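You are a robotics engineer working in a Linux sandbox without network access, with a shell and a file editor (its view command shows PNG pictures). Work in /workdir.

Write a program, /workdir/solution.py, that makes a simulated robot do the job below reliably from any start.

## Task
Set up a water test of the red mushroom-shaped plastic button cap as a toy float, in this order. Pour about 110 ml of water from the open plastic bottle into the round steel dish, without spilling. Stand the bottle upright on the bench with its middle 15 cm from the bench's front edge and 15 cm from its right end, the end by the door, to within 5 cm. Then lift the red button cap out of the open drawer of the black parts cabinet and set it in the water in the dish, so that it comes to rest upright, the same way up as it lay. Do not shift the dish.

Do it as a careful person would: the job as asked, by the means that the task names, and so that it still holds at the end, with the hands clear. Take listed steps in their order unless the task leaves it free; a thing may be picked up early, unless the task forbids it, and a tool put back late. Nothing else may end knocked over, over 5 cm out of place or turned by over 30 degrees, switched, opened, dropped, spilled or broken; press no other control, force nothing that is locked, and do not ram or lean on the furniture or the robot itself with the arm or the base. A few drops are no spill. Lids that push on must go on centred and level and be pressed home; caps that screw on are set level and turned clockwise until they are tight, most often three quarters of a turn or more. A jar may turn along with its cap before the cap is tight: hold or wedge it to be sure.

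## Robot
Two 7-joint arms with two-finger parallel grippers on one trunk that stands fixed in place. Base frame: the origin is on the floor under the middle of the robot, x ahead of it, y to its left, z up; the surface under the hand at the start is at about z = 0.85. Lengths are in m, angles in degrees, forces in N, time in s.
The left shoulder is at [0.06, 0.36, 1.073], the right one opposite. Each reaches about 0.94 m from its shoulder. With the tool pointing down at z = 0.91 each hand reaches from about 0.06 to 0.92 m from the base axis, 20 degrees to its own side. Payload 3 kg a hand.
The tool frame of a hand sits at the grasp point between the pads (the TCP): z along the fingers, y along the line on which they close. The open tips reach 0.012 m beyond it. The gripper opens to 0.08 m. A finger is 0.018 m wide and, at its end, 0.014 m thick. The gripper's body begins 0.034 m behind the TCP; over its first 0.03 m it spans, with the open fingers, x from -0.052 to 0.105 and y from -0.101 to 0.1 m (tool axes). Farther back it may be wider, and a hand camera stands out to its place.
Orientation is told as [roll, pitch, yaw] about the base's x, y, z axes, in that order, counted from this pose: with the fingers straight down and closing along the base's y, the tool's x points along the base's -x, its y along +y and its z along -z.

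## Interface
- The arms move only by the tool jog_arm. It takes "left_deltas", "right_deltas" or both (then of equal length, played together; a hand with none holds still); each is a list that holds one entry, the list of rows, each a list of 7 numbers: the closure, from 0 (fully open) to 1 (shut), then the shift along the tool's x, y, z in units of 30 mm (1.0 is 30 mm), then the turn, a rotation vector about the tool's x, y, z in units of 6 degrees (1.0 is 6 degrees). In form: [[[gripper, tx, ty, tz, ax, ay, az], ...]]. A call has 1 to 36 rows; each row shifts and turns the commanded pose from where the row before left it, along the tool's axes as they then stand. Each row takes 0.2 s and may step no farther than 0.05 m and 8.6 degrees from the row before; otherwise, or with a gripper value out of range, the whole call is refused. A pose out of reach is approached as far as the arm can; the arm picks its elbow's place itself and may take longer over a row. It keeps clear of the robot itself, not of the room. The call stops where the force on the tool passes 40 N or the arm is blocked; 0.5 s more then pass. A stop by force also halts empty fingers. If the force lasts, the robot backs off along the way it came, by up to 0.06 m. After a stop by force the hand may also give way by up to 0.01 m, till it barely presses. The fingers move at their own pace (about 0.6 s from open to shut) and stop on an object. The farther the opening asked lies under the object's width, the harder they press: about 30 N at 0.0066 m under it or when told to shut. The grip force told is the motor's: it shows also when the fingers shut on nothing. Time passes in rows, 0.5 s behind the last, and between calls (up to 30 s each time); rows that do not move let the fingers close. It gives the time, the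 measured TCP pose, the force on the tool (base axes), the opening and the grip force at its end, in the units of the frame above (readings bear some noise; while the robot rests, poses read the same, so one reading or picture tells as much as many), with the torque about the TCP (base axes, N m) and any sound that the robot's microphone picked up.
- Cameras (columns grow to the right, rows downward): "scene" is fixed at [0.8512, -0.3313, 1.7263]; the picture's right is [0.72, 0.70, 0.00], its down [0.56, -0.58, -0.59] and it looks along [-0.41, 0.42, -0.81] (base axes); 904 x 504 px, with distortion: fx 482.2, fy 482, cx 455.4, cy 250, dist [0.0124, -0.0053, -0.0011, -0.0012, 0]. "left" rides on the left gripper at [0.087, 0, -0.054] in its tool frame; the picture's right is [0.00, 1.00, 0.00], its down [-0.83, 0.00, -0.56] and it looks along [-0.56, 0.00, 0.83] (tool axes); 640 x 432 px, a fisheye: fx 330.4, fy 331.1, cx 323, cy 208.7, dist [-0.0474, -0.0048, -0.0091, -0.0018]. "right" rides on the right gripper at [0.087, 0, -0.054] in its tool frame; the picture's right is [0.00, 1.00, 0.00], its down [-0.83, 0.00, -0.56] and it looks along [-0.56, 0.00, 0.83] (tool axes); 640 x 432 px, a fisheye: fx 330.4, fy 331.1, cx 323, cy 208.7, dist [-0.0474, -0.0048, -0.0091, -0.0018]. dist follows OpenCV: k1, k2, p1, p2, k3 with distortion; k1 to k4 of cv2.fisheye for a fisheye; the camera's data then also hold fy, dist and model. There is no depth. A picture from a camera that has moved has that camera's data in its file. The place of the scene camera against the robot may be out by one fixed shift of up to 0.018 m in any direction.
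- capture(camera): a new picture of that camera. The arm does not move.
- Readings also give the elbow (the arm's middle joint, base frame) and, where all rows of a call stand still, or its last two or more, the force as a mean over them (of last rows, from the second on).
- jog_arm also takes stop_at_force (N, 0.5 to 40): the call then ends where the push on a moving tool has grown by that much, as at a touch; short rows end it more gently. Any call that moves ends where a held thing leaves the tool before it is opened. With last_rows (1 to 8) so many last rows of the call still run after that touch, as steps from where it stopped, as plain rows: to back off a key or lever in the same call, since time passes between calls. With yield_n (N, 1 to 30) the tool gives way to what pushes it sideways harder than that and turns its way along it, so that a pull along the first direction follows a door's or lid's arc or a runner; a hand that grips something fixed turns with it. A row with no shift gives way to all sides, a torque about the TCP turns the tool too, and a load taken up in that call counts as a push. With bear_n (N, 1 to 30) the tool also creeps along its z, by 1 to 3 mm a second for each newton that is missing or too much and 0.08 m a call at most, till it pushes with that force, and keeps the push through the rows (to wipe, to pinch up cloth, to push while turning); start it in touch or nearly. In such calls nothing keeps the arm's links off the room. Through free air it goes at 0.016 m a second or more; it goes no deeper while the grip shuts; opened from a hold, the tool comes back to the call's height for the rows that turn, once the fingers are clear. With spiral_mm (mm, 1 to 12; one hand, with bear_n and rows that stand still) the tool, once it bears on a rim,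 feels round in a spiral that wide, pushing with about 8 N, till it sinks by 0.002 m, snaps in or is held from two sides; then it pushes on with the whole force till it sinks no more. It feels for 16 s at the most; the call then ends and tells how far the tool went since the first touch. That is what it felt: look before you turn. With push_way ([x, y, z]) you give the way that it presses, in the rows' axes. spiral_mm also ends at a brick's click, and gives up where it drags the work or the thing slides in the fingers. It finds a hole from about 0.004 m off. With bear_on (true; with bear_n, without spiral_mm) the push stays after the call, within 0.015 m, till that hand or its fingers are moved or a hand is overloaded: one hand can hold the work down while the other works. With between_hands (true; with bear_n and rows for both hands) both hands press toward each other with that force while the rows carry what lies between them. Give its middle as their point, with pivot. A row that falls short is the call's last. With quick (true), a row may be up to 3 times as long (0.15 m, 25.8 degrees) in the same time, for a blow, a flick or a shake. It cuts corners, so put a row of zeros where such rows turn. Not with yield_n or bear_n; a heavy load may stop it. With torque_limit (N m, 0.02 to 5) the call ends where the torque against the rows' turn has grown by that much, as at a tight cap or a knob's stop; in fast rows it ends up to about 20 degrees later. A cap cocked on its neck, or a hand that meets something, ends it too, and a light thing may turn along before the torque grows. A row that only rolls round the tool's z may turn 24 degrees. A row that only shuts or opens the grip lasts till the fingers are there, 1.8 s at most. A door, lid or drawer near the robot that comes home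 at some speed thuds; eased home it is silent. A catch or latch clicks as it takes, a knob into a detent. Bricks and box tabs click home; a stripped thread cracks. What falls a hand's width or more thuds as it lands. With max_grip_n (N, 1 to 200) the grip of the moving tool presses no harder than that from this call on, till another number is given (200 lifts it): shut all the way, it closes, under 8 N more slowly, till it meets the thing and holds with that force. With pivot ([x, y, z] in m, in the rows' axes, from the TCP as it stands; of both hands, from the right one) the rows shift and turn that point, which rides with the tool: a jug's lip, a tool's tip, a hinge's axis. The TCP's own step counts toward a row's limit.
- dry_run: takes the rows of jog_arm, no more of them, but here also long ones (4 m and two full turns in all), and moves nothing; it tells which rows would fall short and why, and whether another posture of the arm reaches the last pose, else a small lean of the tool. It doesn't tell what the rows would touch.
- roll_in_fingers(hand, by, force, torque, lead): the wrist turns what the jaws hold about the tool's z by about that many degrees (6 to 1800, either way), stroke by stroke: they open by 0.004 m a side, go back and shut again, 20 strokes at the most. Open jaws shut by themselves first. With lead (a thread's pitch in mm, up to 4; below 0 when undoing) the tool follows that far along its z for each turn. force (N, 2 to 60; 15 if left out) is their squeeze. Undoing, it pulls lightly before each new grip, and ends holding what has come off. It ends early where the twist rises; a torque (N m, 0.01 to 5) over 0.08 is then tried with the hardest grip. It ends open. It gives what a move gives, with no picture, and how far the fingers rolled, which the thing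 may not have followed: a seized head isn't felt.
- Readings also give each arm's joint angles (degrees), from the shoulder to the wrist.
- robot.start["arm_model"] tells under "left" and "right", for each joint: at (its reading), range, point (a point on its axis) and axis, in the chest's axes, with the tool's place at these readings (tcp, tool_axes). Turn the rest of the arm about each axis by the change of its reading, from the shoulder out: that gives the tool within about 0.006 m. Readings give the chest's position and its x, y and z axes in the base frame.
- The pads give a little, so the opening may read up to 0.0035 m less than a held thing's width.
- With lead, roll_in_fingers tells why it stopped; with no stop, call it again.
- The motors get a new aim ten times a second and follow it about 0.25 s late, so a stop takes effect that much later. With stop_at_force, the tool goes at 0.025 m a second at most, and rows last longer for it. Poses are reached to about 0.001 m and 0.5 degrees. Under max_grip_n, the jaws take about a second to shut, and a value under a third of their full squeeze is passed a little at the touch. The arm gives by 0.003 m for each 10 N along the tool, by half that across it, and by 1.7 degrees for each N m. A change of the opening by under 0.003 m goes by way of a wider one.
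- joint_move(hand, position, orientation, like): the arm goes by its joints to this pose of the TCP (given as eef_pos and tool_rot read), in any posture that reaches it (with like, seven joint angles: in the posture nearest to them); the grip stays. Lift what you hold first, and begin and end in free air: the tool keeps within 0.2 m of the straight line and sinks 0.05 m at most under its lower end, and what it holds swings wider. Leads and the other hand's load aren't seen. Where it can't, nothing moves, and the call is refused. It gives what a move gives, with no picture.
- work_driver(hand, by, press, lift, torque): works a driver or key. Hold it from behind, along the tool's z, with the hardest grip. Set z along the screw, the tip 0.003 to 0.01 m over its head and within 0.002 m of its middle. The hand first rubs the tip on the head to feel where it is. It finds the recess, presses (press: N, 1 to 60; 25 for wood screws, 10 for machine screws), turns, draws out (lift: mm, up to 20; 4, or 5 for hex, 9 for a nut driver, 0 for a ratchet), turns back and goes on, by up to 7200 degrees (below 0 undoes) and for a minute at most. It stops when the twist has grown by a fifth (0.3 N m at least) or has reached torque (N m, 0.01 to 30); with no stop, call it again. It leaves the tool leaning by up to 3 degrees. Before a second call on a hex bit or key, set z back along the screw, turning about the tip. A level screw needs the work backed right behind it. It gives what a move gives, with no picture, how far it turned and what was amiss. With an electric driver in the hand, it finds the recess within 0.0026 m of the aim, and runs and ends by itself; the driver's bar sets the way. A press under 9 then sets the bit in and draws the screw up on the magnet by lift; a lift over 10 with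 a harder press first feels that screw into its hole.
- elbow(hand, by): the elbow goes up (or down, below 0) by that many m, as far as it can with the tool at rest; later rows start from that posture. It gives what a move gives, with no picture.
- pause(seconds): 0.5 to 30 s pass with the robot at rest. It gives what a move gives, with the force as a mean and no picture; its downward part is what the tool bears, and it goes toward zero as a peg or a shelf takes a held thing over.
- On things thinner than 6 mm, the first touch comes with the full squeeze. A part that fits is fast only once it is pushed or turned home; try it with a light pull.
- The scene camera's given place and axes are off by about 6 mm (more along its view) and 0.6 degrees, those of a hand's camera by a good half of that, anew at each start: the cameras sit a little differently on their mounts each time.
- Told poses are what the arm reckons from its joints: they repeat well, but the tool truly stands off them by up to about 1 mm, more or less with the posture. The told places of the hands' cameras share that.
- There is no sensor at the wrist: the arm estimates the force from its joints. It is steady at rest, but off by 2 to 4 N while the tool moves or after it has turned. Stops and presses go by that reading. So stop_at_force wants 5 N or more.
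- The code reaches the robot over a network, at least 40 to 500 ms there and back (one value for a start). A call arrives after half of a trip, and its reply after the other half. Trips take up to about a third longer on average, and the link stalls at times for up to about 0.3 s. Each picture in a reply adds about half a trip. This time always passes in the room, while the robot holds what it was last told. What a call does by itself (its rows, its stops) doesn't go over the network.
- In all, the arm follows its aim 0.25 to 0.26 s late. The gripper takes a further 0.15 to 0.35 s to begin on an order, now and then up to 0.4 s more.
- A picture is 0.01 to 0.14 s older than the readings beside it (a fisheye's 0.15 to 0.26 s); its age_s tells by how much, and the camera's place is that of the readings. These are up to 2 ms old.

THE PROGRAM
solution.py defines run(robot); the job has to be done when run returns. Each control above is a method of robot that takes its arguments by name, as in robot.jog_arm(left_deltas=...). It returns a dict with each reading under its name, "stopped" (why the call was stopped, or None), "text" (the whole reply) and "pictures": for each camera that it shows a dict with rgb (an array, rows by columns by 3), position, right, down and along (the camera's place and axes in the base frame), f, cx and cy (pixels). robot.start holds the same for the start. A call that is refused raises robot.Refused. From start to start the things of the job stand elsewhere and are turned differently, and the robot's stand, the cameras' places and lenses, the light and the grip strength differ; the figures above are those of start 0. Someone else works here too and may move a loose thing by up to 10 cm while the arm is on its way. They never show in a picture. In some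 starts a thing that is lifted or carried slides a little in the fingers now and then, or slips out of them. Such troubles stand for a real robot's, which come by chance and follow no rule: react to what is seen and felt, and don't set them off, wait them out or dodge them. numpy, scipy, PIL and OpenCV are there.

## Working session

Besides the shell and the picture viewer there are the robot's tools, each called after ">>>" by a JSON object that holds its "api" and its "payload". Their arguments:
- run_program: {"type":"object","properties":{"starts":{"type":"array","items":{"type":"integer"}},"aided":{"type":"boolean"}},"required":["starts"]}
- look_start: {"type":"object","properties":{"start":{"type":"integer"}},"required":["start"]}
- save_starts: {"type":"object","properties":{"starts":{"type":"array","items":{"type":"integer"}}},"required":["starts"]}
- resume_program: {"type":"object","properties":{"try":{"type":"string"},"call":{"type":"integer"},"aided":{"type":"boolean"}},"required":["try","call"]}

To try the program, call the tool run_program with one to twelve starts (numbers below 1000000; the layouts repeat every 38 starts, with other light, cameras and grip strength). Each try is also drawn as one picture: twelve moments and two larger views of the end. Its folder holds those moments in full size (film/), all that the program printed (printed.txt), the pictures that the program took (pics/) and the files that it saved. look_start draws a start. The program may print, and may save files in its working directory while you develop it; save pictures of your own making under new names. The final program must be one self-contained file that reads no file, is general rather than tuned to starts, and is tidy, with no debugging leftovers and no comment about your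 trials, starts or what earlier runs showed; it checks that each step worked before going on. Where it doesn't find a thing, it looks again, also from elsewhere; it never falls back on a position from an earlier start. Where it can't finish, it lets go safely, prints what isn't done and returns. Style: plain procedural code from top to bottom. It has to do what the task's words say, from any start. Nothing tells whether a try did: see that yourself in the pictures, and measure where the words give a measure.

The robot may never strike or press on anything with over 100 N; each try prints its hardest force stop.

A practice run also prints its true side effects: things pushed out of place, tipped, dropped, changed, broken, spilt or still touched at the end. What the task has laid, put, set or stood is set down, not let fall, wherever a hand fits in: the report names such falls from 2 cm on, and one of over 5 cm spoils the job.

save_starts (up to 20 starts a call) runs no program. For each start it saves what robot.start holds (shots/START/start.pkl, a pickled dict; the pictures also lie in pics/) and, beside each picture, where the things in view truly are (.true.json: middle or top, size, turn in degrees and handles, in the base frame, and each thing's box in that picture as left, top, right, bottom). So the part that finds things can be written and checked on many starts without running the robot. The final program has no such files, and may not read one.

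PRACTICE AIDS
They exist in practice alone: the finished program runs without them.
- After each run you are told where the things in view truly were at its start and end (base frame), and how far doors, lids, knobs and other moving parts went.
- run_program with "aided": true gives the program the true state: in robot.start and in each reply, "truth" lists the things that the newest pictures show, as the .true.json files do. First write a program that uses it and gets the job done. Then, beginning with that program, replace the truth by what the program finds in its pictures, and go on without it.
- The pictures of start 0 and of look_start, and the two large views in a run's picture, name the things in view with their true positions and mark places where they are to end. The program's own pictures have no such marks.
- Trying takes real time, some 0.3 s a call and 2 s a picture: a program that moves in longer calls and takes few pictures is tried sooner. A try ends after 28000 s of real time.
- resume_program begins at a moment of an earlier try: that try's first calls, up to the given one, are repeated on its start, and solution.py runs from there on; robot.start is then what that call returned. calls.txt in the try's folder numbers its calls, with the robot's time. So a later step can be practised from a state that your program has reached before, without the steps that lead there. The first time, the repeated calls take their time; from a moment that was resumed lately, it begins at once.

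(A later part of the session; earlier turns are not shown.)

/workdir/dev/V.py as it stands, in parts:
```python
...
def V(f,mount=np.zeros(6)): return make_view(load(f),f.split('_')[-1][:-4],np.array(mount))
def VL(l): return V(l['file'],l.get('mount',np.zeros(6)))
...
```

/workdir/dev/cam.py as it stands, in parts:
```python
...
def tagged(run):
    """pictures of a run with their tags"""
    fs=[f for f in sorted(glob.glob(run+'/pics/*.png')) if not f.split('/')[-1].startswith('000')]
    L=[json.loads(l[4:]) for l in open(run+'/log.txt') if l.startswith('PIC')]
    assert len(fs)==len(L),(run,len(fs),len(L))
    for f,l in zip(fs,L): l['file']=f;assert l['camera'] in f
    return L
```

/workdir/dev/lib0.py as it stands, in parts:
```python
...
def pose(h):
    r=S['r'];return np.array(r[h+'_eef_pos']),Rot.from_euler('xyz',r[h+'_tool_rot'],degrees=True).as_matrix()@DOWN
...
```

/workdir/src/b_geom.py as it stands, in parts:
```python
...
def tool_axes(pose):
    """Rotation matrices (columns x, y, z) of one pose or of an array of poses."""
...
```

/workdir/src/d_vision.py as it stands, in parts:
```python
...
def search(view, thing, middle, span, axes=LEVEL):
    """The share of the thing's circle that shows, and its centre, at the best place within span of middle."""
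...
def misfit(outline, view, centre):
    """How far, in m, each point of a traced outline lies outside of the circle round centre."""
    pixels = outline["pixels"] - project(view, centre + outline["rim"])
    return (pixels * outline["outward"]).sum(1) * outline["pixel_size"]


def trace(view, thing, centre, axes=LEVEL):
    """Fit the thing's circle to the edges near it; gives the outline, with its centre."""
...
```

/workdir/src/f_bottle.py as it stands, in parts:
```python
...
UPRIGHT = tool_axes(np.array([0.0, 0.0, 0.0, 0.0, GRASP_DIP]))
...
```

```bash
cd /workdir && cat src/f_bottle.py src/g_cap.py src/h_run.py src/dev.py; cat mk lg
```

```text
# ---------------------------------------------------------------- the bottle

UPRIGHT = tool_axes(np.array([0.0, 0.0, 0.0, 0.0, GRASP_DIP]))


def bottle_point(job, ahead, height):
    """A point of the held bottle in tool axes."""
    return job["ring"] + np.array([ahead, 0.0, height - RING_HEIGHT]) @ UPRIGHT


def bottle_balls(job):
    return [[*bottle_point(job, 0.0, height), BOTTLE_RADIUS] for height in (0.025, 0.06, 0.1, 0.135)]


def standing_poses(job, place, heading):
    """The hand round the bottle that stands at a place, then drawn back from it, then high above."""
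    around = pose_with(bottle_point(job, 0.0, 0.0), on_bench(place), heading, GRASP_DIP)
    back = shifted(around, -0.055 * compass(heading))
    return [around, back, raised(back, SAFE_Z)]


def take_bottle(job):
    hand = BOTTLE_HAND
    job["ring"] = np.array([0.0, 0.0, RING_HEIGHT - GRASP_HEIGHT]) @ UPRIGHT + [0.0, 0.0, GRASP_DEPTH]
    find(job, hand, "bottle", 0.2, 50.0)
    paths = [standing_poses(job, job["at"]["bottle"]["centre"], turn)[::-1] for turn in headings(hand)]
    heading = go(job, hand, paths, ignore={"bottle": [-2, -1]}, costs=((headings(hand) + 90) / 300) ** 2)[0][3]
    for stage, span in ((1, 0.13), (0, 0.03)):
        off = look(job, hand, "bottle", span)
        if off is None or off > 0.012:
            raise Setback("the bottle is not where it stood")
        pose = standing_poses(job, job["at"]["bottle"]["centre"], heading)[stage]
        if stage:
            move(job, hand, [pose], 0.6)
        elif not feel_to(job, hand, pose, 0.003):
            raise Setback("the hand met something on its way round the bottle")
    grip(job, hand, "bottle", 2 * BOTTLE_RADIUS, 35)
    move(job, hand, [shifted(pose, 0.07 * UP)], 0.3)


def see_held_bottle(job):
    """Note where the bottle now sits in the fingers; gives the picture, its foot and its axes."""
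    view = take_view(job, BOTTLE_HAND)
    tcp, tool = measured(job, BOTTLE_HAND)
    axes = tool @ UPRIGHT.T
    for span in (0.012, 0.035):
        outline = spot(view, "bottle", tcp + tool @ job["ring"] - 0.5 * span * UP, (span, 0.008, span), axes)
        if outline:
            job["ring"] = (outline["centre"] - tcp) @ tool
            dev("  ring", (job["ring"] @ UPRIGHT.T * 1000).round(1))  # DEV
            return view, outline["centre"] - RING_HEIGHT * axes[:, 2], axes
    raise Setback("the bottle was not seen in the fingers")


def put_bottle(job, place):
    """Stand the held bottle at a place, and see that it stands there."""
    hand = BOTTLE_HAND
    paths = [standing_poses(job, place, turn) for turn in headings(hand)]
    paths = [[shifted(path[0], 0.07 * UP), *path] for path in paths]
    heading = go(job, hand, paths, 0.6, load=bottle_balls(job))[0][3]
    see_held_bottle(job)
    around = standing_poses(job, place, heading)[0]
    move(job, hand, [shifted(around, 0.02 * UP)], 0.4)
    for force in (5, 7):
        try_move(job, hand, [shifted(around, -0.006 * UP)], 0.07, stop_at_force=force)
        if job["pose"][hand][2] < around[2] + 0.004:
            break
    release(job, hand, FULL_OPENING)
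    expect(job, "bottle", on_bench(place) + RING_HEIGHT * UP)
    move(job, hand, standing_poses(job, place, heading)[1:], 0.5)
    off = look(job, hand, "bottle")
    if off is None or off > 0.02:
        raise Setback("the bottle does not stand where it was set down")


def measure_water(job, least, most):
    """The ml in the held, upright bottle; where its waterline is faint, look from other places too."""
    amounts, scores = np.arange(least, most, 1.5), []
    here = job["pose"][BOTTLE_HAND]
    for change in ([0, 0, 0, 0, 0], [0, 0, 0.06, 0, 0], [0, 0, 0.12, 15, 0]):
        move(job, BOTTLE_HAND, [here + change], 0.4)
        job["robot"].pause(seconds=1.5)
        scores.append(waterline(*see_held_bottle(job), amounts))
        score = ndimage.gaussian_filter1d(np.mean(scores, axis=0), 1.0)
        amount = amounts[np.argmax(score)]
        dev("WATER", amount, round(score.max(), 2), round(score[np.abs(amounts - amount) > 20].max(), 2))  # DEV
        if score.max() > 0.55 - 0.1 * len(scores):
            return amount
    raise Setback("the water in the bottle was not seen")


def tilt_for(kept):
    return np.interp(kept, KEPT_ML, KEPT_AT_TILT)


def pouring_pose(job, heading, tilt, aside=0.0):
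    """The hand with the bottle's lip over the dish, as low as the bottle's foot allows."""
    foot_drop = BOTTLE_HEIGHT * np.cos(np.radians(tilt)) + (BOTTLE_RADIUS - MOUTH_RADIUS) * np.sin(np.radians(tilt))
    height = max(DISH_HEIGHT + 0.033, foot_drop + np.interp(tilt, [0, 40, 70], [0.07, 0.06, 0.033]))
    lip = on_bench(job["at"]["dish"]["centre"]) - 0.012 * compass(heading) + aside * compass(heading + 90)
    return pose_with(bottle_point(job, MOUTH_RADIUS, BOTTLE_HEIGHT), lip + height * UP, heading, GRASP_DIP + tilt)


def bring_to_dish(job):
    """Carry the bottle beside the dish, see where that stands, and go over it; gives the heading."""
    hand = BOTTLE_HAND
    paths = [[pouring_pose(job, turn, tilt, aside) for tilt in (0, 40)]
             + [pouring_pose(job, turn, tilt) for tilt in (0, 30, 60, 78, 92, 60, 0)]
             for turn in headings(hand) for aside in (-0.1, 0.1)]
    path = go(job, hand, paths, 0.6, load=bottle_balls(job), ignore={"dish": range(-7, 0)})
    move(job, hand, path[1:2], 0.5)
    off = look(job, hand, "dish")
    if off is None or off > 0.015:
        move(job, hand, path[:1], 0.5)
        if off is None:
            put_bottle(job, job["at"]["bottle"]["centre"])
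            find(job, hand, "dish", 0.3, 56.0)
        raise Setback("the dish is not where it stood")
    move(job, hand, [pouring_pose(job, path[0][3], 0.0)], 0.5)
    return path[0][3]


def tip_bottle(job, heading, first, last):
    """Tip the bottle slowly from the first tilt to the last, let it run out, and right it."""
    def tip(tilts):
        stopped = jog(job, BOTTLE_HAND, [pouring_pose(job, heading, tilt) for tilt in tilts])
        if stopped:
            raise Setback(f"the arm was stopped while pouring ({stopped})")

    move(job, BOTTLE_HAND, [pouring_pose(job, heading, 0.0)], 0.5)
    try:
        tip(eased(0.0, 58.0, 20))
        view = see_held_bottle(job)[0]
        dev("  under", search(view, "dish", job["at"]["dish"]["centre"], (0.01, 0.01, 0.0)))  # DEV
        if search(view, "dish", job["at"]["dish"]["centre"], (0.01, 0.01, 0.0))[0] < 0.3:
            raise Setback("the dish was not seen under the bottle's mouth")
        tip(eased(58.0, first, 12))
        tip(np.linspace(first, last, 30))
        tip([last] * 36)
        dev("TILT", last, job["pose"][BOTTLE_HAND][4] - GRASP_DIP)  # DEV
    finally:
        if job["held"]:
            tip(eased(job["pose"][BOTTLE_HAND][4] - GRASP_DIP, 0.0, 24))


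def pour_water(job):
    """Pour most of the water, see in the bottle how much that was, and then pour the rest."""
    if not job["held"]:
        take_bottle(job)
    water = measure_water(job, 60.0, 235.0)
    job.setdefault("full", water)
    heading = bring_to_dish(job)
    lean = 0.0
    for share in (0.7, 1.0, 1.0, 1.0):
        aim = job["full"] - share * POUR_ML
        if water > aim + 6:
            tip_bottle(job, heading, tilt_for(water) + lean - 3, tilt_for(aim) + lean)
            water = measure_water(job, max(aim - 50, 30.0), water + 10)
            lean += 0.8 * (tilt_for(aim) - tilt_for(water))
    poured = job["full"] - water
    if poured < 0.9 * POUR_ML:
        raise Setback(f"only {poured:.0f} ml came out")
    print(f"Poured {poured:.0f} ml.")


def stand_bottle(job):
    if not job["held"]:
        take_bottle(job)
    goal = job["corner"] + [GOAL_FROM_EDGES, GOAL_FROM_EDGES, 0.0]
    from_dish = goal - on_bench(job["at"]["dish"]["centre"])
    put_bottle(job, goal + unit(from_dish) * np.clip(0.11 - np.linalg.norm(from_dish), 0.0, 0.035))


# ---------------------------------------------------------------- the cap

def take_cap(job):
    hand = "left" if job["at"]["cap"]["centre"][1] > 0 else "right"
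    use_hand(job, hand)
    if hand not in job["calibrated"]:
        study_dish(job, hand)
    go_home(job, hand, 0.0)
    set_opening(job, hand, 0.056)
    find(job, hand, "cap", 0.28, 45.0)
    cap, side = job["at"]["cap"]["centre"], SIDE[hand]
    if apart(cap, job["drawer"]) < 0.025:
        job["drawer"] = cap
    paths, costs = [], []
    for dip, depth in ((50, 0.003), (46, 0.004), (42, 0.006), (38, 0.007)):
        for turn in (0.0, 10.0, 20.0):
            grasp = pose_with([-0.002, 0.0, depth], cap, -side * turn, dip)
            above = shifted(grasp, 0.055 * UP - 0.025 * compass(grasp[3]))
            paths.append([shifted(above, [-0.01, 0.13 * side, 0.01]), above, grasp])
            costs.append((50 - dip) / 10 + turn / 60)
    beside, above, grasp = go(job, hand, paths, ignore={"drawer": [-1], "cabinet": [-1]}, costs=costs, enough=0.4)
    for pose in (beside, above):
        move(job, hand, [pose], 0.6)
        look(job, hand, "cap", 0.05, same=0.012)
    if np.linalg.norm(job["at"]["cap"]["centre"] - cap) > 0.015:
        raise Setback("the cap is not where it lay")
    job["cap_point"], job["cap_dip"] = (cap - grasp[:3]) @ tool_axes(grasp), grasp[4]
    grasp = shifted(grasp, job["at"]["cap"]["centre"] - cap)
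    move(job, hand, [shifted(grasp, 0.025 * UP - 0.005 * compass(grasp[3]))], 0.4)
    if not feel_to(job, hand, grasp, 0.003):
        raise Setback("the hand met something on its way to the cap")
    grip(job, hand, "cap", 2 * CAP_RADIUS, 25)
    take_view(job, hand)  # DEV
    move(job, hand, [shifted(grasp, 0.025 * UP - 0.005 * compass(grasp[3])), above], 0.25)


def floating_pose(job, heading):
    """The hand with the held cap just as deep in the water as it floats."""
    surface = DISH_FLOOR + POUR_ML / DISH_ML_PER_M
    place = on_bench(job["at"]["dish"]["centre"]) + (surface + 0.003) * UP + 0.005 * compass(heading)
    return pose_with(job["cap_point"], place, heading, max(job["cap_dip"] + 4, 46.0))


def float_cap(job):
    if not job["held"]:
        take_cap(job)
    hand = job["holder"]
    lows = [floating_pose(job, turn) for turn in headings(hand)]
    paths = [[shifted(low, 0.08 * UP), low, raised(low, SAFE_Z)] for low in lows]
    above = go(job, hand, paths, 0.6, ignore={"dish": [-2, -1]})[0]
    off = look(job, hand, "dish")
    if off is None:
        find(job, hand, "dish", 0.27, 56.0)
    if off is None or off > 0.015:
        raise Setback("the dish is not where it stood")
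    low = floating_pose(job, above[3])
    move(job, hand, [shifted(low, 0.03 * UP)], 0.4)
    if not feel_to(job, hand, low, 0.008):
        raise Setback("the hand met something on its way into the dish")
    release(job, hand, 0.048)
    move(job, hand, [shifted(low, 0.08 * UP)], 0.15)
    job["robot"].pause(seconds=3)
    water = on_bench(job["at"]["dish"]["centre"]) + 0.02 * UP
    if not spot(take_view(job, hand), "cap", water, (0.035, 0.035, 0.006)):
        raise Setback("the cap was not seen upright in the dish")
    move(job, hand, [raised(above, SAFE_Z)])


# ---------------------------------------------------------------- the job

def back_off(job):
    """Draw the working hand out of where it is, into free air."""
    hand = job["hand"]
    here = job["pose"][hand]
    if job["held"]:
        try_move(job, hand, [raised(here, BENCH_Z + 0.15)], 0.3)
    elif here[2] < SAFE_Z - 0.01:
        set_opening(job, hand, FULL_OPENING if here[4] < 30 else 0.05, rows=5)
        back = shifted(here, -0.055 * tool_axes(here)[:, 2])
        try_move(job, hand, [back, raised(back, SAFE_Z)], 0.4)
    if not job["held"]:
        set_opening(job, hand, FULL_OPENING)


def let_go(job):
    """Put down whatever is held."""
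    if job["held"] == "bottle":
        put_bottle(job, job["at"]["bottle"]["centre"])


def attempt(job, step):
    """Try a step until it has worked; tells whether it did."""
    for count in range(ATTEMPTS):
        try:
            if count:
                back_off(job)
            step(job)
            return True
        except (Setback, job["robot"].Refused) as trouble:
            print(f"Setback: {trouble}.")
            dev("SETBACK", trouble)  # DEV
    return False


def run(robot):
    job = dict(robot=robot, reply=robot.start, hand=None, held=None, drawer=None, surveys=0,
               at={}, places=[], calibrated=set(), missed={thing: [] for thing in CIRCLES},
               arm={hand: arm_model(robot.start, hand) for hand in HANDS},
               closure=dict.fromkeys(HANDS, 0.0), mount=dict.fromkeys(HANDS, np.zeros(6)))
    job["pose"] = {hand: measured_pose(job, hand, 180 * SIDE[hand]) for hand in HANDS}
    steps = [(find_things, "finding the things"), (pour_water, "pouring the water"),
             (stand_bottle, "standing the bottle at its place"), (float_cap, "floating the cap")]
    for done, (step, _) in enumerate(steps):
        if not attempt(job, step):
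            attempt(job, let_go)
            attempt(job, back_off)
            print("Not done:", ", ".join(words for _, words in steps[done:]) + ".")
            return
    print("Done.")


np.set_printoptions(precision=4, suppress=True, linewidth=220)
import json as _json, sys as _sys
_LOG = []


def dev(*a):
    _LOG.append(" ".join(str(x) for x in a))
    open("log.txt", "w").write("\n".join(_LOG) + "\n")


def dev_jog(job, hand, poses):
    r = job["reply"]
    known = ("eef_pos", "tool_rot", "force", "torque", "opening", "joint", "elbow", "chest", "clock")
    extra = [l for l in r["text"].split("\n") if not any(k in l.split(":")[0] for k in known)]
    dev("  jog", hand[0], r["clock"], len(poses), job["pose"][hand].round(3), "err", ((job["pose"][hand] - poses[-1]) * [1e3, 1e3, 1e3, 1, 1]).round(1),
        "q", np.round(r[hand + "_joint angles"]).astype(int), "F", r[hand + "_ft_force"], "o", r[hand + "_opening"], r[hand + "_finger_force"], r["stopped"] or "", extra or "")


def dev_pic(job, camera, reply):
    f, names = _sys._getframe(2), []
    while f and f.f_code.co_name != "run":
        names.append(f.f_code.co_name)
        f = f.f_back
    T = {t["name"]: t for t in reply.get("truth") or []}
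    dev("PIC", _json.dumps(dict(camera=camera, tag="<".join(names[:2]), pose=job["pose"].get(camera, np.zeros(5)).round(4).tolist(),
        mount=job["mount"].get(camera, np.zeros(6)).round(5).tolist(), at={k: p["centre"].round(4).tolist() for k, p in job["at"].items()},
        truth={k: T[n]["centre"] + [T[n]["tilt"]] for k, n in dict(bottle="distilled water bottle", dish="parts dish", cap="mushroom button cap").items() if n in T})))
#!/bin/bash
cd /workdir
if [ "$1" = final ]; then cat src/[a-h]_*.py | grep -v '# DEV' > solution.py
else cat src/[a-h]_*.py src/dev.py $1 > solution.py; fi
python3 -c "import ast;ast.parse(open('solution.py').read())" && wc -l solution.py
#!/usr/bin/env python3
import sys,json,re,numpy as np
np.set_printoptions(precision=1,suppress=True)
n=0
for l in open(sys.argv[1]+'/log.txt'):
    if l.startswith('PIC'):
        d=json.loads(l[4:]);n+=1
        e={k[0]:((np.array(d['at'][k])-t[:3]-[0,0,dict(bottle=.062,dish=.0177,cap=.003)[k]])*1000).round().astype(int).tolist()+([t[3]] if t[3] else []) for k,t in d['truth'].items() if k in d['at']}
        l='PIC%d %s %s %s\n'%(n,d['camera'][0],d['tag'],e or '')
    l=re.sub(r'\[?"[a-z]* joints allow[^]]*\]"\]?','',l);l=re.sub(r'; the commanded pose.*','',l)
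    l=re.sub(r'np\.float\d+|array','',l);l=re.sub(r' +',' ',l).replace('[ ','[').replace(', ',',').replace("'",'').replace('stopped in row','@').replace('the force on the tool changed by as much as was asked','FORCE')
    sys.stdout.write(l)
```

```bash
cd /workdir && ./lg runs/010_start72 | grep -v 'jog.*[0-9] $' | cut -c1-200 | head -120; ls runs/010_start72 runs/010_start72/pics | head -80
```

```text
 plan left 1.0 0 [0.56 0.2 1.22 180. 92. ]
PIC1 l survey<find_things 
 plan left 1.0 0 [0.48 0.22 1.28 180. 62. ]
PIC2 l survey<find_things 
 jog l 7.5 1 [0.45 0.22 1.16 180.018 79.6 ] err [0. 0. 0. 0. 0.] q [10 -20 7 125 5 85 16] F [-0.7,-1.8,-1.6] o 0.08 0.1 [left hand out of reach,approached as far as the arm can: row 1]
 plan right 1.0 0 [0.56 -0.2 1.22 -180. 92. ]
PIC3 r survey<find_things 
 plan right 1.0 0 [0.48 -0.22 1.28 -180. 62. ]
PIC4 r survey<find_things 
 edge 1 0.7721155254657452
 edge 1 0.8415347048761946
 guess bottle [0.429 -0.0225 0.991 ] 2.07 0.03
 guess dish [0.282 0.1895 0.8847] 1.21 0.12
 guess cap [0.775 -0.0255 0.91 ] 3.68 0.17
CORNER [0.179 -0.3705 0.85 ] [0.596 0.345 0.06 ]
 plan right 1.0 0 [0.324 0.19 1.061 -180. 56. ]
PIC5 r look<find {b: [-1,2,0],d: [-1,2,0],c: [-2,4,0]}
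 spot dish 0.97 ((0.98),([0.2829,0.1919,0.8873]))
 look dish [0.2828 0.1919 0.8847] off 0.0026 mount [0. -0. 2.1 0. -0. -0. ]
 plan right 1.0 0 [0.297 0.153 1.061 -250. 56. ]
PIC6 r look<find {b: [-1,2,0],d: [0,4,0],c: [-2,4,0]}
 spot dish 0.96 ((0.98),([0.2849,0.1895,0.8852]))
 look dish [0.2822 0.1893 0.8847] off 0.0033 mount [-1.8 -0.5 2.2 0. -0.2 0. ]
 plan right 1.0 0 [0.26 0.063 1.052 -280. 30. ]
PIC7 r look<find {b: [-1,2,0],d: [-1,1,0],c: [-2,4,0]}
 spot dish 0.88 ((0.94),([0.282 ,0.1901,0.8821]))
 look dish [0.282 0.1894 0.8846] off 0.0006 mount [-1.9 -0.1 1.7 0.2 -0.1 0. ]
 plan right 1.0 0 [0.42 -0.074 1.093 -280. 50. ]
PIC8 r look<find {b: [-1,2,0],d: [-1,1,0],c: [-2,4,0]}
 spot bottle 0.95 ((1.0),([0.4297,-0.0227,0.9929]))
 look bottle [0.4297 -0.0225 0.991 ] off 0.0007 mount [-1.9 -0.1 1.7 0.2 -0.1 0. ]
 plan right 0.88 0 [0.429 -0.02 0.931 -70. 10. ]
PIC9 r look<take_bottle {b: [0,2,0],d: [-1,1,0],c: [-2,4,0]}
 spot bottle 0.93 ((1.0),([0.4293,-0.0241,0.9882]))
 look bottle [0.4294 -0.0226 0.9911] off 0.001 mount [-2.7 0.2 1.7 0.2 -0. 0.1]
PIC10 r look<take_bottle {b: [-1,1,0],d: [-1,1,0],c: [-2,4,0]}
 spot bottle 0.82 ((1.0),([0.4289,-0.023 ,0.991 ]))
 look bottle [0.4292 -0.0226 0.9911] off 0.0006 mount [-3.1 0.2 1.7 0.2 0.1 -0. ]
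PIC11 r see_held_bottle<measure_water {b: [-1,1,-71],d: [-1,1,0],c: [-2,4,0]}
 spot bottle 1.0 ((1.0),([0.4288,-0.0207,1.0624]))
 ring [1.3 -0.4 61.5]
WATER 199.5 0.74 0.22
 plan right 1.0 0 [0.308 0.189 1. -180. 10. ]
PIC12 r look<bring_to_dish {b: [76,-113,-58,40],d: [-1,1,0],c: [-2,4,0]}
 spot dish 0.76 ((0.86),([0.2827,0.1883,0.8861]))
 look dish [0.282 0.1892 0.8846] off 0.0005 mount [-3. -0.2 1.8 0.1 0.1 -0.1]
PIC13 r see_held_bottle<tip_bottle {b: [61,-210,-27,55],d: [-1,1,0],c: [-2,4,0]}
 spot bottle 0.99 ((0.77),([0.3159,0.1883,0.9937]))
 ring [0.7 -0. 61.3]
 under ((0.7097771),([0.282 ,0.1892,0.8846]))
TILT 87.35 87.39999999999999
PIC14 r see_held_bottle<measure_water {b: [127,-212,-67,8],d: [-1,1,0],c: [-2,4,0]}
 spot bottle 0.81 ((0.39),([0.3112,0.1897,1.0593]))
 spot bottle 0.84 ((0.37),([0.3114,0.1896,1.0595]))
SETBACK the bottle was not seen in the fingers
PIC15 r see_held_bottle<measure_water {b: [127,-212,-67,8],d: [-1,1,0],c: [-2,4,0]}
 spot bottle 0.81 ((0.39),([0.3111,0.1897,1.0593]))
 spot bottle 0.85 ((0.48),([0.311 ,0.1898,1.0592]))
 ring [-3. -0.3 59.6]
WATER 220.5 0.36 0.18
PIC16 r see_held_bottle<measure_water {b: [127,-212,-127,8],d: [-1,1,0],c: [-2,4,0]}
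 spot bottle 0.77 ((0.47),([0.3107,0.1885,1.1197]))
 ring [-2.5 -0.4 59.4]
WATER 219.0 0.41 0.17
 plan right 1.0 0 [0.305 0.189 1.002 -180. 10. ]
PIC17 r look<bring_to_dish {b: [81,-111,-53,32],d: [-1,1,0],c: [-2,4,0]}
 spot dish 0.74 ((0.88),([0.2822,0.1882,0.8859]))
 look dish [0.2821 0.189 0.8846] off 0.0003 mount [-2.9 -0.3 1.9 0.1 0. -0.1]
PIC18 r see_held_bottle<tip_bottle {b: [65,-211,-24,50],d: [-1,1,0],c: [-2,4,0]}
 spot bottle 0.99 ((0.42),([0.3143,0.1889,0.9957]))
 spot bottle 0.99 ((0.47),([0.3143,0.1889,0.9955]))
 ring [-3.7 -0.2 61. ]
 under ((0.7104984),([0.2831,0.188 ,0.8846]))
TILT 87.35 87.3
PIC19 r see_held_bottle<measure_water {b: [132,-212,-67,7],d: [-1,1,0],c: [-2,4,0]}
 spot bottle 0.84 ((0.48),([0.3053,0.1892,1.0597]))
 ring [-2.7 -0.5 59.6]
WATER 221.0 0.36 0.17
PIC20 r see_held_bottle<measure_water {b: [132,-212,-127,8],d: [-1,1,0],c: [-2,4,0]}
 spot bottle 0.77 ((0.37),([0.3063,0.1894,1.1195]))
 spot bottle 0.77 ((0.38),([0.3064,0.1894,1.1195]))
SETBACK the bottle was not seen in the fingers
PIC21 r see_held_bottle<measure_water {b: [132,-212,-127,8],d: [-1,1,0],c: [-2,4,0]}
 spot bottle 0.76 ((0.36),([0.3064,0.1896,1.12 ]))
 spot bottle 0.76 ((0.37),([0.3064,0.1896,1.12 ]))
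SETBACK the bottle was not seen in the fingers
PIC22 r see_held_bottle<measure_water {b: [132,-212,-127,8],d: [-1,1,0],c: [-2,4,0]}
 spot bottle 0.75 ((0.36),([0.3064,0.1896,1.12 ]))
 spot bottle 0.75 ((0.36),([0.3064,0.1897,1.1201]))
SETBACK the bottle was not seen in the fingers
PIC23 r see_held_bottle<measure_water {b: [132,-212,-127,8],d: [-1,1,0],c: [-2,4,0]}
 spot bottle 0.75 ((0.42),([0.306 ,0.1896,1.1198]))
 spot bottle 0.75 ((0.38),([0.3062,0.1897,1.1199]))
SETBACK the bottle was not seen in the fingers
 plan right 0.91 0 [0.474 -0.049 1.1 -210. 10. ]
PIC24 r see_held_bottle<put_bottle {b: [8,-3,-69,8],d: [-1,1,0],c: [-2,4,0]}
 spot bottle 0.92 ((0.52),([0.4275,-0.024 ,1.0611]))
 ring [-1.8 0.2 59.4]
 jog r 199.2 14 [0.428 -0.021 0.935 -210.118 9.898] err [-0.2 0.1 9.4 -0.1 -0.1] q [22 34 0 107 53 105 31] F [0.4,0.2,-0.9] o 0.0557 22.0 @ 10 (right hand): FORCE
PIC25 r look<put_bottle {b: [17,-10,0],d: [-1,1,0],c: [-2,4,0]}
 spot bottle 1.0 ((1.0),([0.4106,-0.0122,0.9888]))
 look bottle [0.4116 -0.0128 0.991 ] off 0.0187 mount [-2.9 -0.3 1.9 0.1 0. -0.1]
SETBACK the bottle does not stand where it was set down
runs/010_start72:
calls.txt
film
film.png
log.txt
pics
printed.txt
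solution.py

runs/010_start72/pics:
000_left.json
000_left.png
000_right.json
000_right.png
000_scene.json
000_scene.png
002_left.json
002_left.png
004_left.json
004_left.png
011_right.json
011_right.png
013_right.json
013_right.png
016_right.json
016_right.png
018_right.json
018_right.png
021_right.json
021_right.png
023_right.json
023_right.png
027_right.json
027_right.png
030_right.json
030_right.png
038_right.json
038_right.png
044_right.json
044_right.png
049_right.json
049_right.png
060_right.json
060_right.png
065_right.json
065_right.png
069_right.json
069_right.png
073_right.json
073_right.png
078_right.json
078_right.png
087_right.json
087_right.png
091_right.json
091_right.png
095_right.json
095_right.png
099_right.json
099_right.png
104_right.json
104_right.png
106_right.json
106_right.png
112_right.json
112_right.png
```

```bash
cd /workdir && cat show.py dev/V.py; cat mont.py
```

```text
import sys;sys.path.insert(0,'/workdir/dev')
from cam import *
cols=int(sys.argv[1]);sc=float(sys.argv[2]);tags=sys.argv[3].split(',');ims=[]
for r in sys.argv[4:]:
    for l in tagged(r):
        if any(t in l['tag'] for t in tags) or l['file'].split('/')[-1][:3] in tags:
            im=cv2.resize((255*(load(l['file'])['rgb']/255.)**0.7).astype(np.uint8),(int(640*sc),int(432*sc)),interpolation=cv2.INTER_AREA if sc<1 else cv2.INTER_CUBIC)
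            cv2.putText(im,r.split('_')[-1]+' '+l['file'].split('/')[-1][:5]+' '+l['tag'],(3,12),0,0.45,(255,255,0));ims.append(im)
while len(ims)%cols: ims.append(0*ims[0])
Image.fromarray(np.vstack([np.hstack(ims[i:i+cols]) for i in range(0,len(ims),cols)])).save('/workdir/tmp/m.png')
import sys,time,json,glob,warnings;sys.path.insert(0,'/workdir/dev');warnings.simplefilter('ignore')
import cam
from cam import load,tagged,stretch,Image
dev=lambda *a:None
exec(''.join(open(f).read() for f in sorted(glob.glob('/workdir/src/[a-z]_*.py'))))
LAY=json.load(open('/workdir/layouts.json'))
def V(f,mount=np.zeros(6)): return make_view(load(f),f.split('_')[-1][:-4],np.array(mount))
def VL(l): return V(l['file'],l.get('mount',np.zeros(6)))
def save(rows):
    Image.fromarray(np.nan_to_num(np.vstack([np.hstack(r) for r in rows])).clip(0,255).astype(np.uint8)).save('/workdir/tmp/m.png')
def held(l):
    v=VL(l);pose=np.array(l['pose']);A=tool_axes(pose)@UPRIGHT.T
    o=spot(v,'bottle',pose[:3]+A@[.002,0,.057],(.012,.008,.012),A);return v,o['centre']-RING_HEIGHT*A[:,2],A
import sys
from PIL import Image, ImageDraw
cols=int(sys.argv[1]);sc=float(sys.argv[2]);fs=sys.argv[3:]
ims=[Image.open(f).convert('RGB') for f in fs]
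w=int(max(i.width for i in ims)*sc);h=int(max(i.height for i in ims)*sc)
W=Image.new('RGB',(w*cols,h*((len(ims)+cols-1)//cols)))
for k,(i,f) in enumerate(zip(ims,fs)):
    i=i.resize((int(i.width*sc),int(i.height*sc)),Image.LANCZOS);ImageDraw.Draw(i).text((3,3),f.replace('runs/','').replace('pics/',''),fill=(255,255,0))
    W.paste(i,(w*(k%cols),h*(k//cols)))
W.save('/workdir/tmp/m.png')
```

```bash
cd /workdir && python3 show.py 3 0.8 030,038,044,049,065,087 runs/010_start72; ./lg runs/010_start72 | sed -n '/PIC10/,/PIC15/p' | cut -c1-200; cat runs/010_start72/printed.txt
```

```text
PIC10 r look<take_bottle {b: [-1,1,0],d: [-1,1,0],c: [-2,4,0]}
 spot bottle 0.82 ((1.0),([0.4289,-0.023 ,0.991 ]))
 look bottle [0.4292 -0.0226 0.9911] off 0.0006 mount [-3.1 0.2 1.7 0.2 0.1 -0. ]
 jog r 52.8 8 [0.429 -0.02 0.93 -69.891 9.999] err [0.5 -0.2 -0.4 0.1 -0. ] q [42 40 25 101 -59 117 -25] F [-1.2,0.1,0.2] o 0.08 0.0 
 jog r 55.0 8 [0.429 -0.02 0.93 -69.891 9.999] err [-0.1 0.1 0. 0. 0. ] q [42 40 25 101 -59 117 -25] F [-1.3,0.1,0.3] o 0.0557 22.5 
 jog r 57.3 9 [0.428 -0.019 1. -69.833 10.093] err [0.2 0.4 -0. 0.2 0.1] q [41 32 26 103 -58 120 -30] F [-0.3,-0.4,-3.5] o 0.0557 21.8 
 jog r 58.3 2 [0.428 -0.02 1.001 -69.871 9.995] err [0. -0.1 0.4 -0. -0.1] q [41 32 26 102 -58 120 -30] F [0.2,-1.1,-3.3] o 0.0557 22.0 
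PIC11 r see_held_bottle<measure_water {b: [-1,1,-71],d: [-1,1,0],c: [-2,4,0]}
 spot bottle 1.0 ((1.0),([0.4288,-0.0207,1.0624]))
 ring [1.3 -0.4 61.5]
WATER 199.5 0.74 0.22
 plan right 1.0 0 [0.308 0.189 1. -180. 10. ]
 jog r 68.4 19 [0.368 0.035 0.999 -125.111 10.199] err [-0.2 0.2 -0.9 -0.2 0.2] q [45 54 13 59 -7 148 5] F [-1.0,0.2,0.6] o 0.0557 22.2 
 jog r 72.8 19 [0.308 0.088 0.999 -179.891 9.799] err [-0.2 -1.1 -0.1 0.1 -0.2] q [38 34 4 96 46 116 36] F [-3.6,0.6,2.9] o 0.0557 22.2 
 jog r 76.7 17 [0.355 0.09 0.991 -180.1 50.1 ] err [-0. 0.6 0.6 -0.1 0.1] q [46 19 1 105 28 86 37] F [-2.7,-0.3,0.5] o 0.0557 22.4 
PIC12 r look<bring_to_dish {b: [76,-113,-58,40],d: [-1,1,0],c: [-2,4,0]}
 spot dish 0.76 ((0.86),([0.2827,0.1883,0.8861]))
 look dish [0.282 0.1892 0.8846] off 0.0005 mount [-3. -0.2 1.8 0.1 0.1 -0.1]
 jog r 81.4 17 [0.309 0.189 0.999 -179.815 9.999] err [0.5 -0. -0.3 0.2 -0. ] q [41 48 11 75 50 115 48] F [-3.7,0.2,3.2] o 0.0557 21.8 
 jog r 82.3 2 [0.308 0.189 1. -180.086 10.099] err [-0.2 0.4 0.2 -0.1 0.1] q [41 47 11 76 50 114 48] F [-2.4,0.8,3.0] o 0.0557 21.9 
 jog r 86.9 20 [0.368 0.188 0.962 -180.125 68. ] err [0. -0.7 0.1 -0.1 -0. ] q [58 27 -2 95 20 71 47] F [-2.8,-0.8,-2.9] o 0.0557 21.9 
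PIC13 r see_held_bottle<tip_bottle {b: [61,-210,-27,55],d: [-1,1,0],c: [-2,4,0]}
 spot bottle 0.99 ((0.77),([0.3159,0.1883,0.9937]))
 ring [0.7 -0. 61.3]
 under ((0.7097771),([0.282 ,0.1892,0.8846]))
 jog r 90.1 12 [0.373 0.19 0.93 -179.806 86.4 ] err [-0.5 1. -0.1 0.2 0. ] q [65 24 -6 106 7 52 55] F [-4.2,-0.7,-4.2] o 0.0557 22.0 
 jog r 96.7 30 [0.373 0.189 0.928 -180.1 97.4 ] err [0.5 -0.5 -0.2 -0.1 0. ] q [71 23 -10 111 -4 43 65] F [-3.4,-1.5,-4.9] o 0.0557 21.7 
 jog r 104.4 36 [0.372 0.189 0.928 -180.1 97.4 ] err [-0.5 -0.3 -0. -0.1 0. ] q [71 23 -10 111 -4 43 65] F [-2.2,-1.7,-4.7] o 0.0557 22.0 
TILT 87.35 87.39999999999999
 jog r 109.8 24 [0.308 0.189 1. -180.006 10. ] err [0.4 0.3 -0. -0. -0. ] q [40 47 11 76 50 114 48] F [-2.8,1.1,2.3] o 0.0557 22.4 
 jog r 110.8 2 [0.308 0.189 1. -180.006 10. ] err [-0.1 0. -0.1 0. 0. ] q [40 47 11 76 50 114 48] F [-2.7,1.2,2.5] o 0.0557 22.1 
PIC14 r see_held_bottle<measure_water {b: [127,-212,-67,8],d: [-1,1,0],c: [-2,4,0]}
 spot bottle 0.81 ((0.39),([0.3112,0.1897,1.0593]))
 spot bottle 0.84 ((0.37),([0.3114,0.1896,1.0595]))
SETBACK the bottle was not seen in the fingers
 jog r 114.3 2 [0.308 0.189 1. -180.006 10. ] err [0.1 0. -0.4 0. 0. ] q [40 47 11 76 50 114 48] F [-2.8,1.5,2.9] o 0.0557 21.7 
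 jog r 115.3 2 [0.308 0.189 1. -180.006 10. ] err [-0.1 0. 0. 0. 0. ] q [40 47 11 76 50 114 48] F [-3.1,1.7,3.2] o 0.0557 22.1 
PIC15 r see_held_bottle<measure_water {b: [127,-212,-67,8],d: [-1,1,0],c: [-2,4,0]}
Setback: the bottle was not seen in the fingers.
Setback: the bottle was not seen in the fingers.
Setback: the bottle was not seen in the fingers.
Setback: the bottle was not seen in the fingers.
Setback: the bottle was not seen in the fingers.
Setback: the bottle does not stand where it was set down.
Not done: pouring the water, standing the bottle at its place, floating the cap.
```

View /workdir/tmp/m.png

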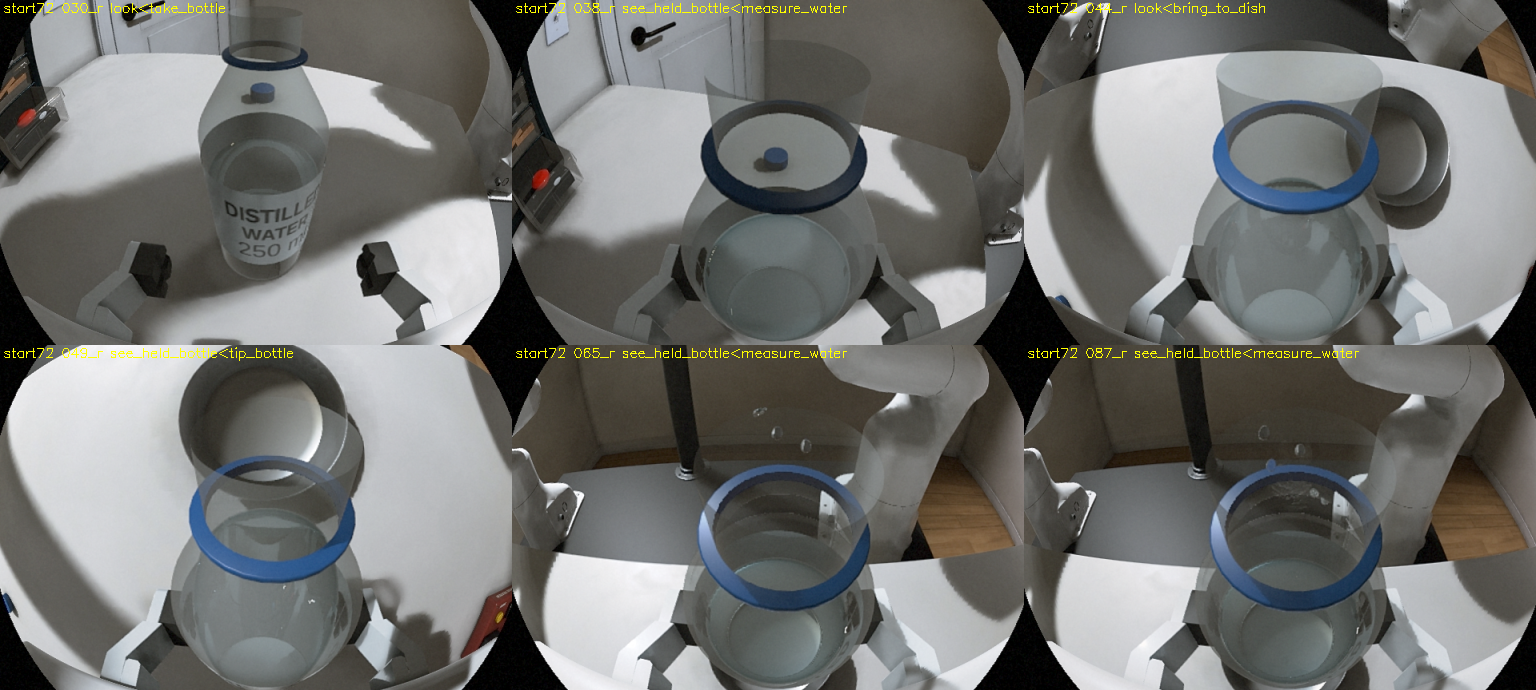

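```bash
cd /workdir && ls runs && cat > tmp/l1.py <<'E'
exec(open('/workdir/dev/V.py').read())
def cost(o):
    m=misfit(o,o['view'],o['centre'])/(0.5*o['pixel_size']+0.0001)
    m=np.where(o['outward'].any(1),m,2.0)
    return (m**2).mean()
for r in sys.argv[1:]:
    for l in tagged(r):
        if 'see_held' not in l['tag']: continue
        v=VL(l);pose=np.array(l['pose']);T=tool_axes(pose);A=T@UPRIGHT.T
        sh,c=search(v,'bottle',pose[:3]+A@[.002,0,.057],(.012,.008,.012),A)
        t=time.time();D=np.arange(2,26,1.);C=[];O=[]
        for d in D:
            o=trace(v,'bottle',c,T@tool_axes(np.array([0,0,0,0,d])).T);C.append(cost(o));O.append(o)
        C=np.array(C);k=np.argmin(ndimage.gaussian_filter1d(C,1))
        w=np.exp(-(C-C.min())/0.3)
        tt=l['truth'].get('bottle',[0,0,0,np.nan])[3]
        print(r[-10:],l['file'][-13:-10],'hand tilt %.0f true %s'%(pose[4]-10,tt),'est lean',D[k]-10,round((w@D)/w.sum()-10,1),'cost %.2f share %.2f'%(C[k],O[k]['share']),((O[k]['centre']-pose[:3])@A*1000).round(1),round(time.time()-t,1))
E
python3 tmp/l1.py runs/010_start72 runs/010_start68 runs/009_start14 runs/009_start30
```

```text
003_start1
004_start11
005_start11
006_start16
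007_start30
007_start4
007_start9
008_start14
008_start26
008_start3
008_start30
008_start34
008_start5
009_start14
009_start30
010_start68
010_start72
10_start72 038 hand tilt -0 true 0 est lean 1.0 0.6 cost 0.12 share 1.00 [ 1.7 -0.1 61.1] 1.7
10_start72 049 hand tilt 58 true 55 est lean 3.0 3.4 cost 0.21 share 1.00 [ 1.3 -0.3 60.4] 2.2
10_start72 060 hand tilt -0 true 8 est lean 8.0 7.7 cost 0.17 share 1.00 [-2.4 -0.6 58.2] 2.2
10_start72 065 hand tilt -0 true 8 est lean 8.0 7.7 cost 0.17 share 1.00 [-2.4 -0.6 58.2] 1.7
10_start72 069 hand tilt -0 true 8 est lean 8.0 7.9 cost 0.05 share 1.00 [-2.3  0.1 57.9] 2.8
10_start72 078 hand tilt 58 true 50 est lean 8.0 8.0 cost 0.13 share 1.00 [-2.8 -0.7 58.9] 1.1
10_start72 087 hand tilt 0 true 7 est lean 8.0 7.6 cost 0.31 share 0.98 [-2.2 -0.6 58.4] 0.9
10_start72 091 hand tilt 0 true 8 est lean 8.0 7.9 cost 0.15 share 0.99 [-2.6 -0.3 58.2] 1.1
10_start72 095 hand tilt 0 true 8 est lean 8.0 7.9 cost 0.14 share 0.99 [-2.5 -0.3 58.4] 2.3
10_start72 099 hand tilt 0 true 8 est lean 8.0 7.9 cost 0.19 share 0.98 [-2.5 -0.3 58.4] 2.1
10_start72 104 hand tilt 0 true 8 est lean 8.0 7.9 cost 0.19 share 0.98 [-2.5 -0.3 58.4] 1.6
10_start72 106 hand tilt 0 true 8 est lean 8.0 8.5 cost 0.33 share 0.98 [-2.   0.3 58.3] 2.4
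10_start68 036 hand tilt 0 true 1 est lean 0.0 0.4 cost 0.16 share 1.00 [ 1.  -3.3 60.9] 0.9
10_start68 046 hand tilt 58 true 58 est lean 1.0 1.0 cost 0.33 share 0.97 [ 1.4 -2.  57.7] 1.0
10_start68 056 hand tilt -0 true 1 est lean 1.0 0.6 cost 0.25 share 1.00 [ 0.6 -1.4 58.8] 3.4
10_start68 060 hand tilt 58 true 58 est lean 1.0 0.9 cost 0.35 share 0.96 [ 1.1 -1.5 57.3] 1.6
10_start68 071 hand tilt 0 true 1 est lean 1.0 0.6 cost 0.29 share 1.00 [ 0.5 -1.7 58.5] 3.6
10_start68 073 hand tilt -0 true 1 est lean 0.0 0.2 cost 0.22 share 1.00 [ 0.5 -1.8 59.2] 2.0
09_start14 057 hand tilt 0 true 0 est lean 0.0 0.1 cost 0.56 share 0.98 [-0.2  0.5 60.4] 1.1
09_start14 061 hand tilt 58 true 58 est lean 0.0 0.2 cost 0.17 share 1.00 [ 1.   0.2 59.5] 2.7
09_start14 072 hand tilt -0 true 0 est lean 0.0 0.1 cost 0.56 share 0.99 [-0.4  0.3 60.7] 1.4
09_start14 075 hand tilt 58 true 58 est lean 0.0 0.4 cost 0.14 share 1.00 [ 0.1  0.4 59.9] 1.1
09_start14 085 hand tilt -0 true 0 est lean 0.0 0.1 cost 0.41 share 1.00 [-0.2  0.1 60.6] 1.3
09_start14 087 hand tilt -0 true 0 est lean 0.0 0.4 cost 0.36 share 0.97 [-0.7  0.1 60.3] 1.8
09_start30 041 hand tilt 0 true 1 est lean 0.0 0.2 cost 0.05 share 1.00 [ 3.8  0.9 60.1] 2.3
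09_start30 045 hand tilt 58 true 58 est lean 0.0 0.2 cost 0.41 share 0.97 [ 3.5  0.8 60.7] 2.3
09_start30 055 hand tilt -0 true 1 est lean 0.0 0.2 cost 0.07 share 1.00 [ 3.6  1.2 60.2] 2.5
09_start30 059 hand tilt 58 true 59 est lean 0.0 0.0 cost 0.32 share 0.98 [ 3.3  0.7 60.7] 1.7
09_start30 069 hand tilt 0 true 0 est lean 0.0 0.3 cost 0.05 share 1.00 [ 3.7  0.7 60.1] 2.6
09_start30 071 hand tilt 0 true 0 est lean 0.0 -0.0 cost 0.05 share 1.00 [ 3.5  0.7 60.7] 2.1
```

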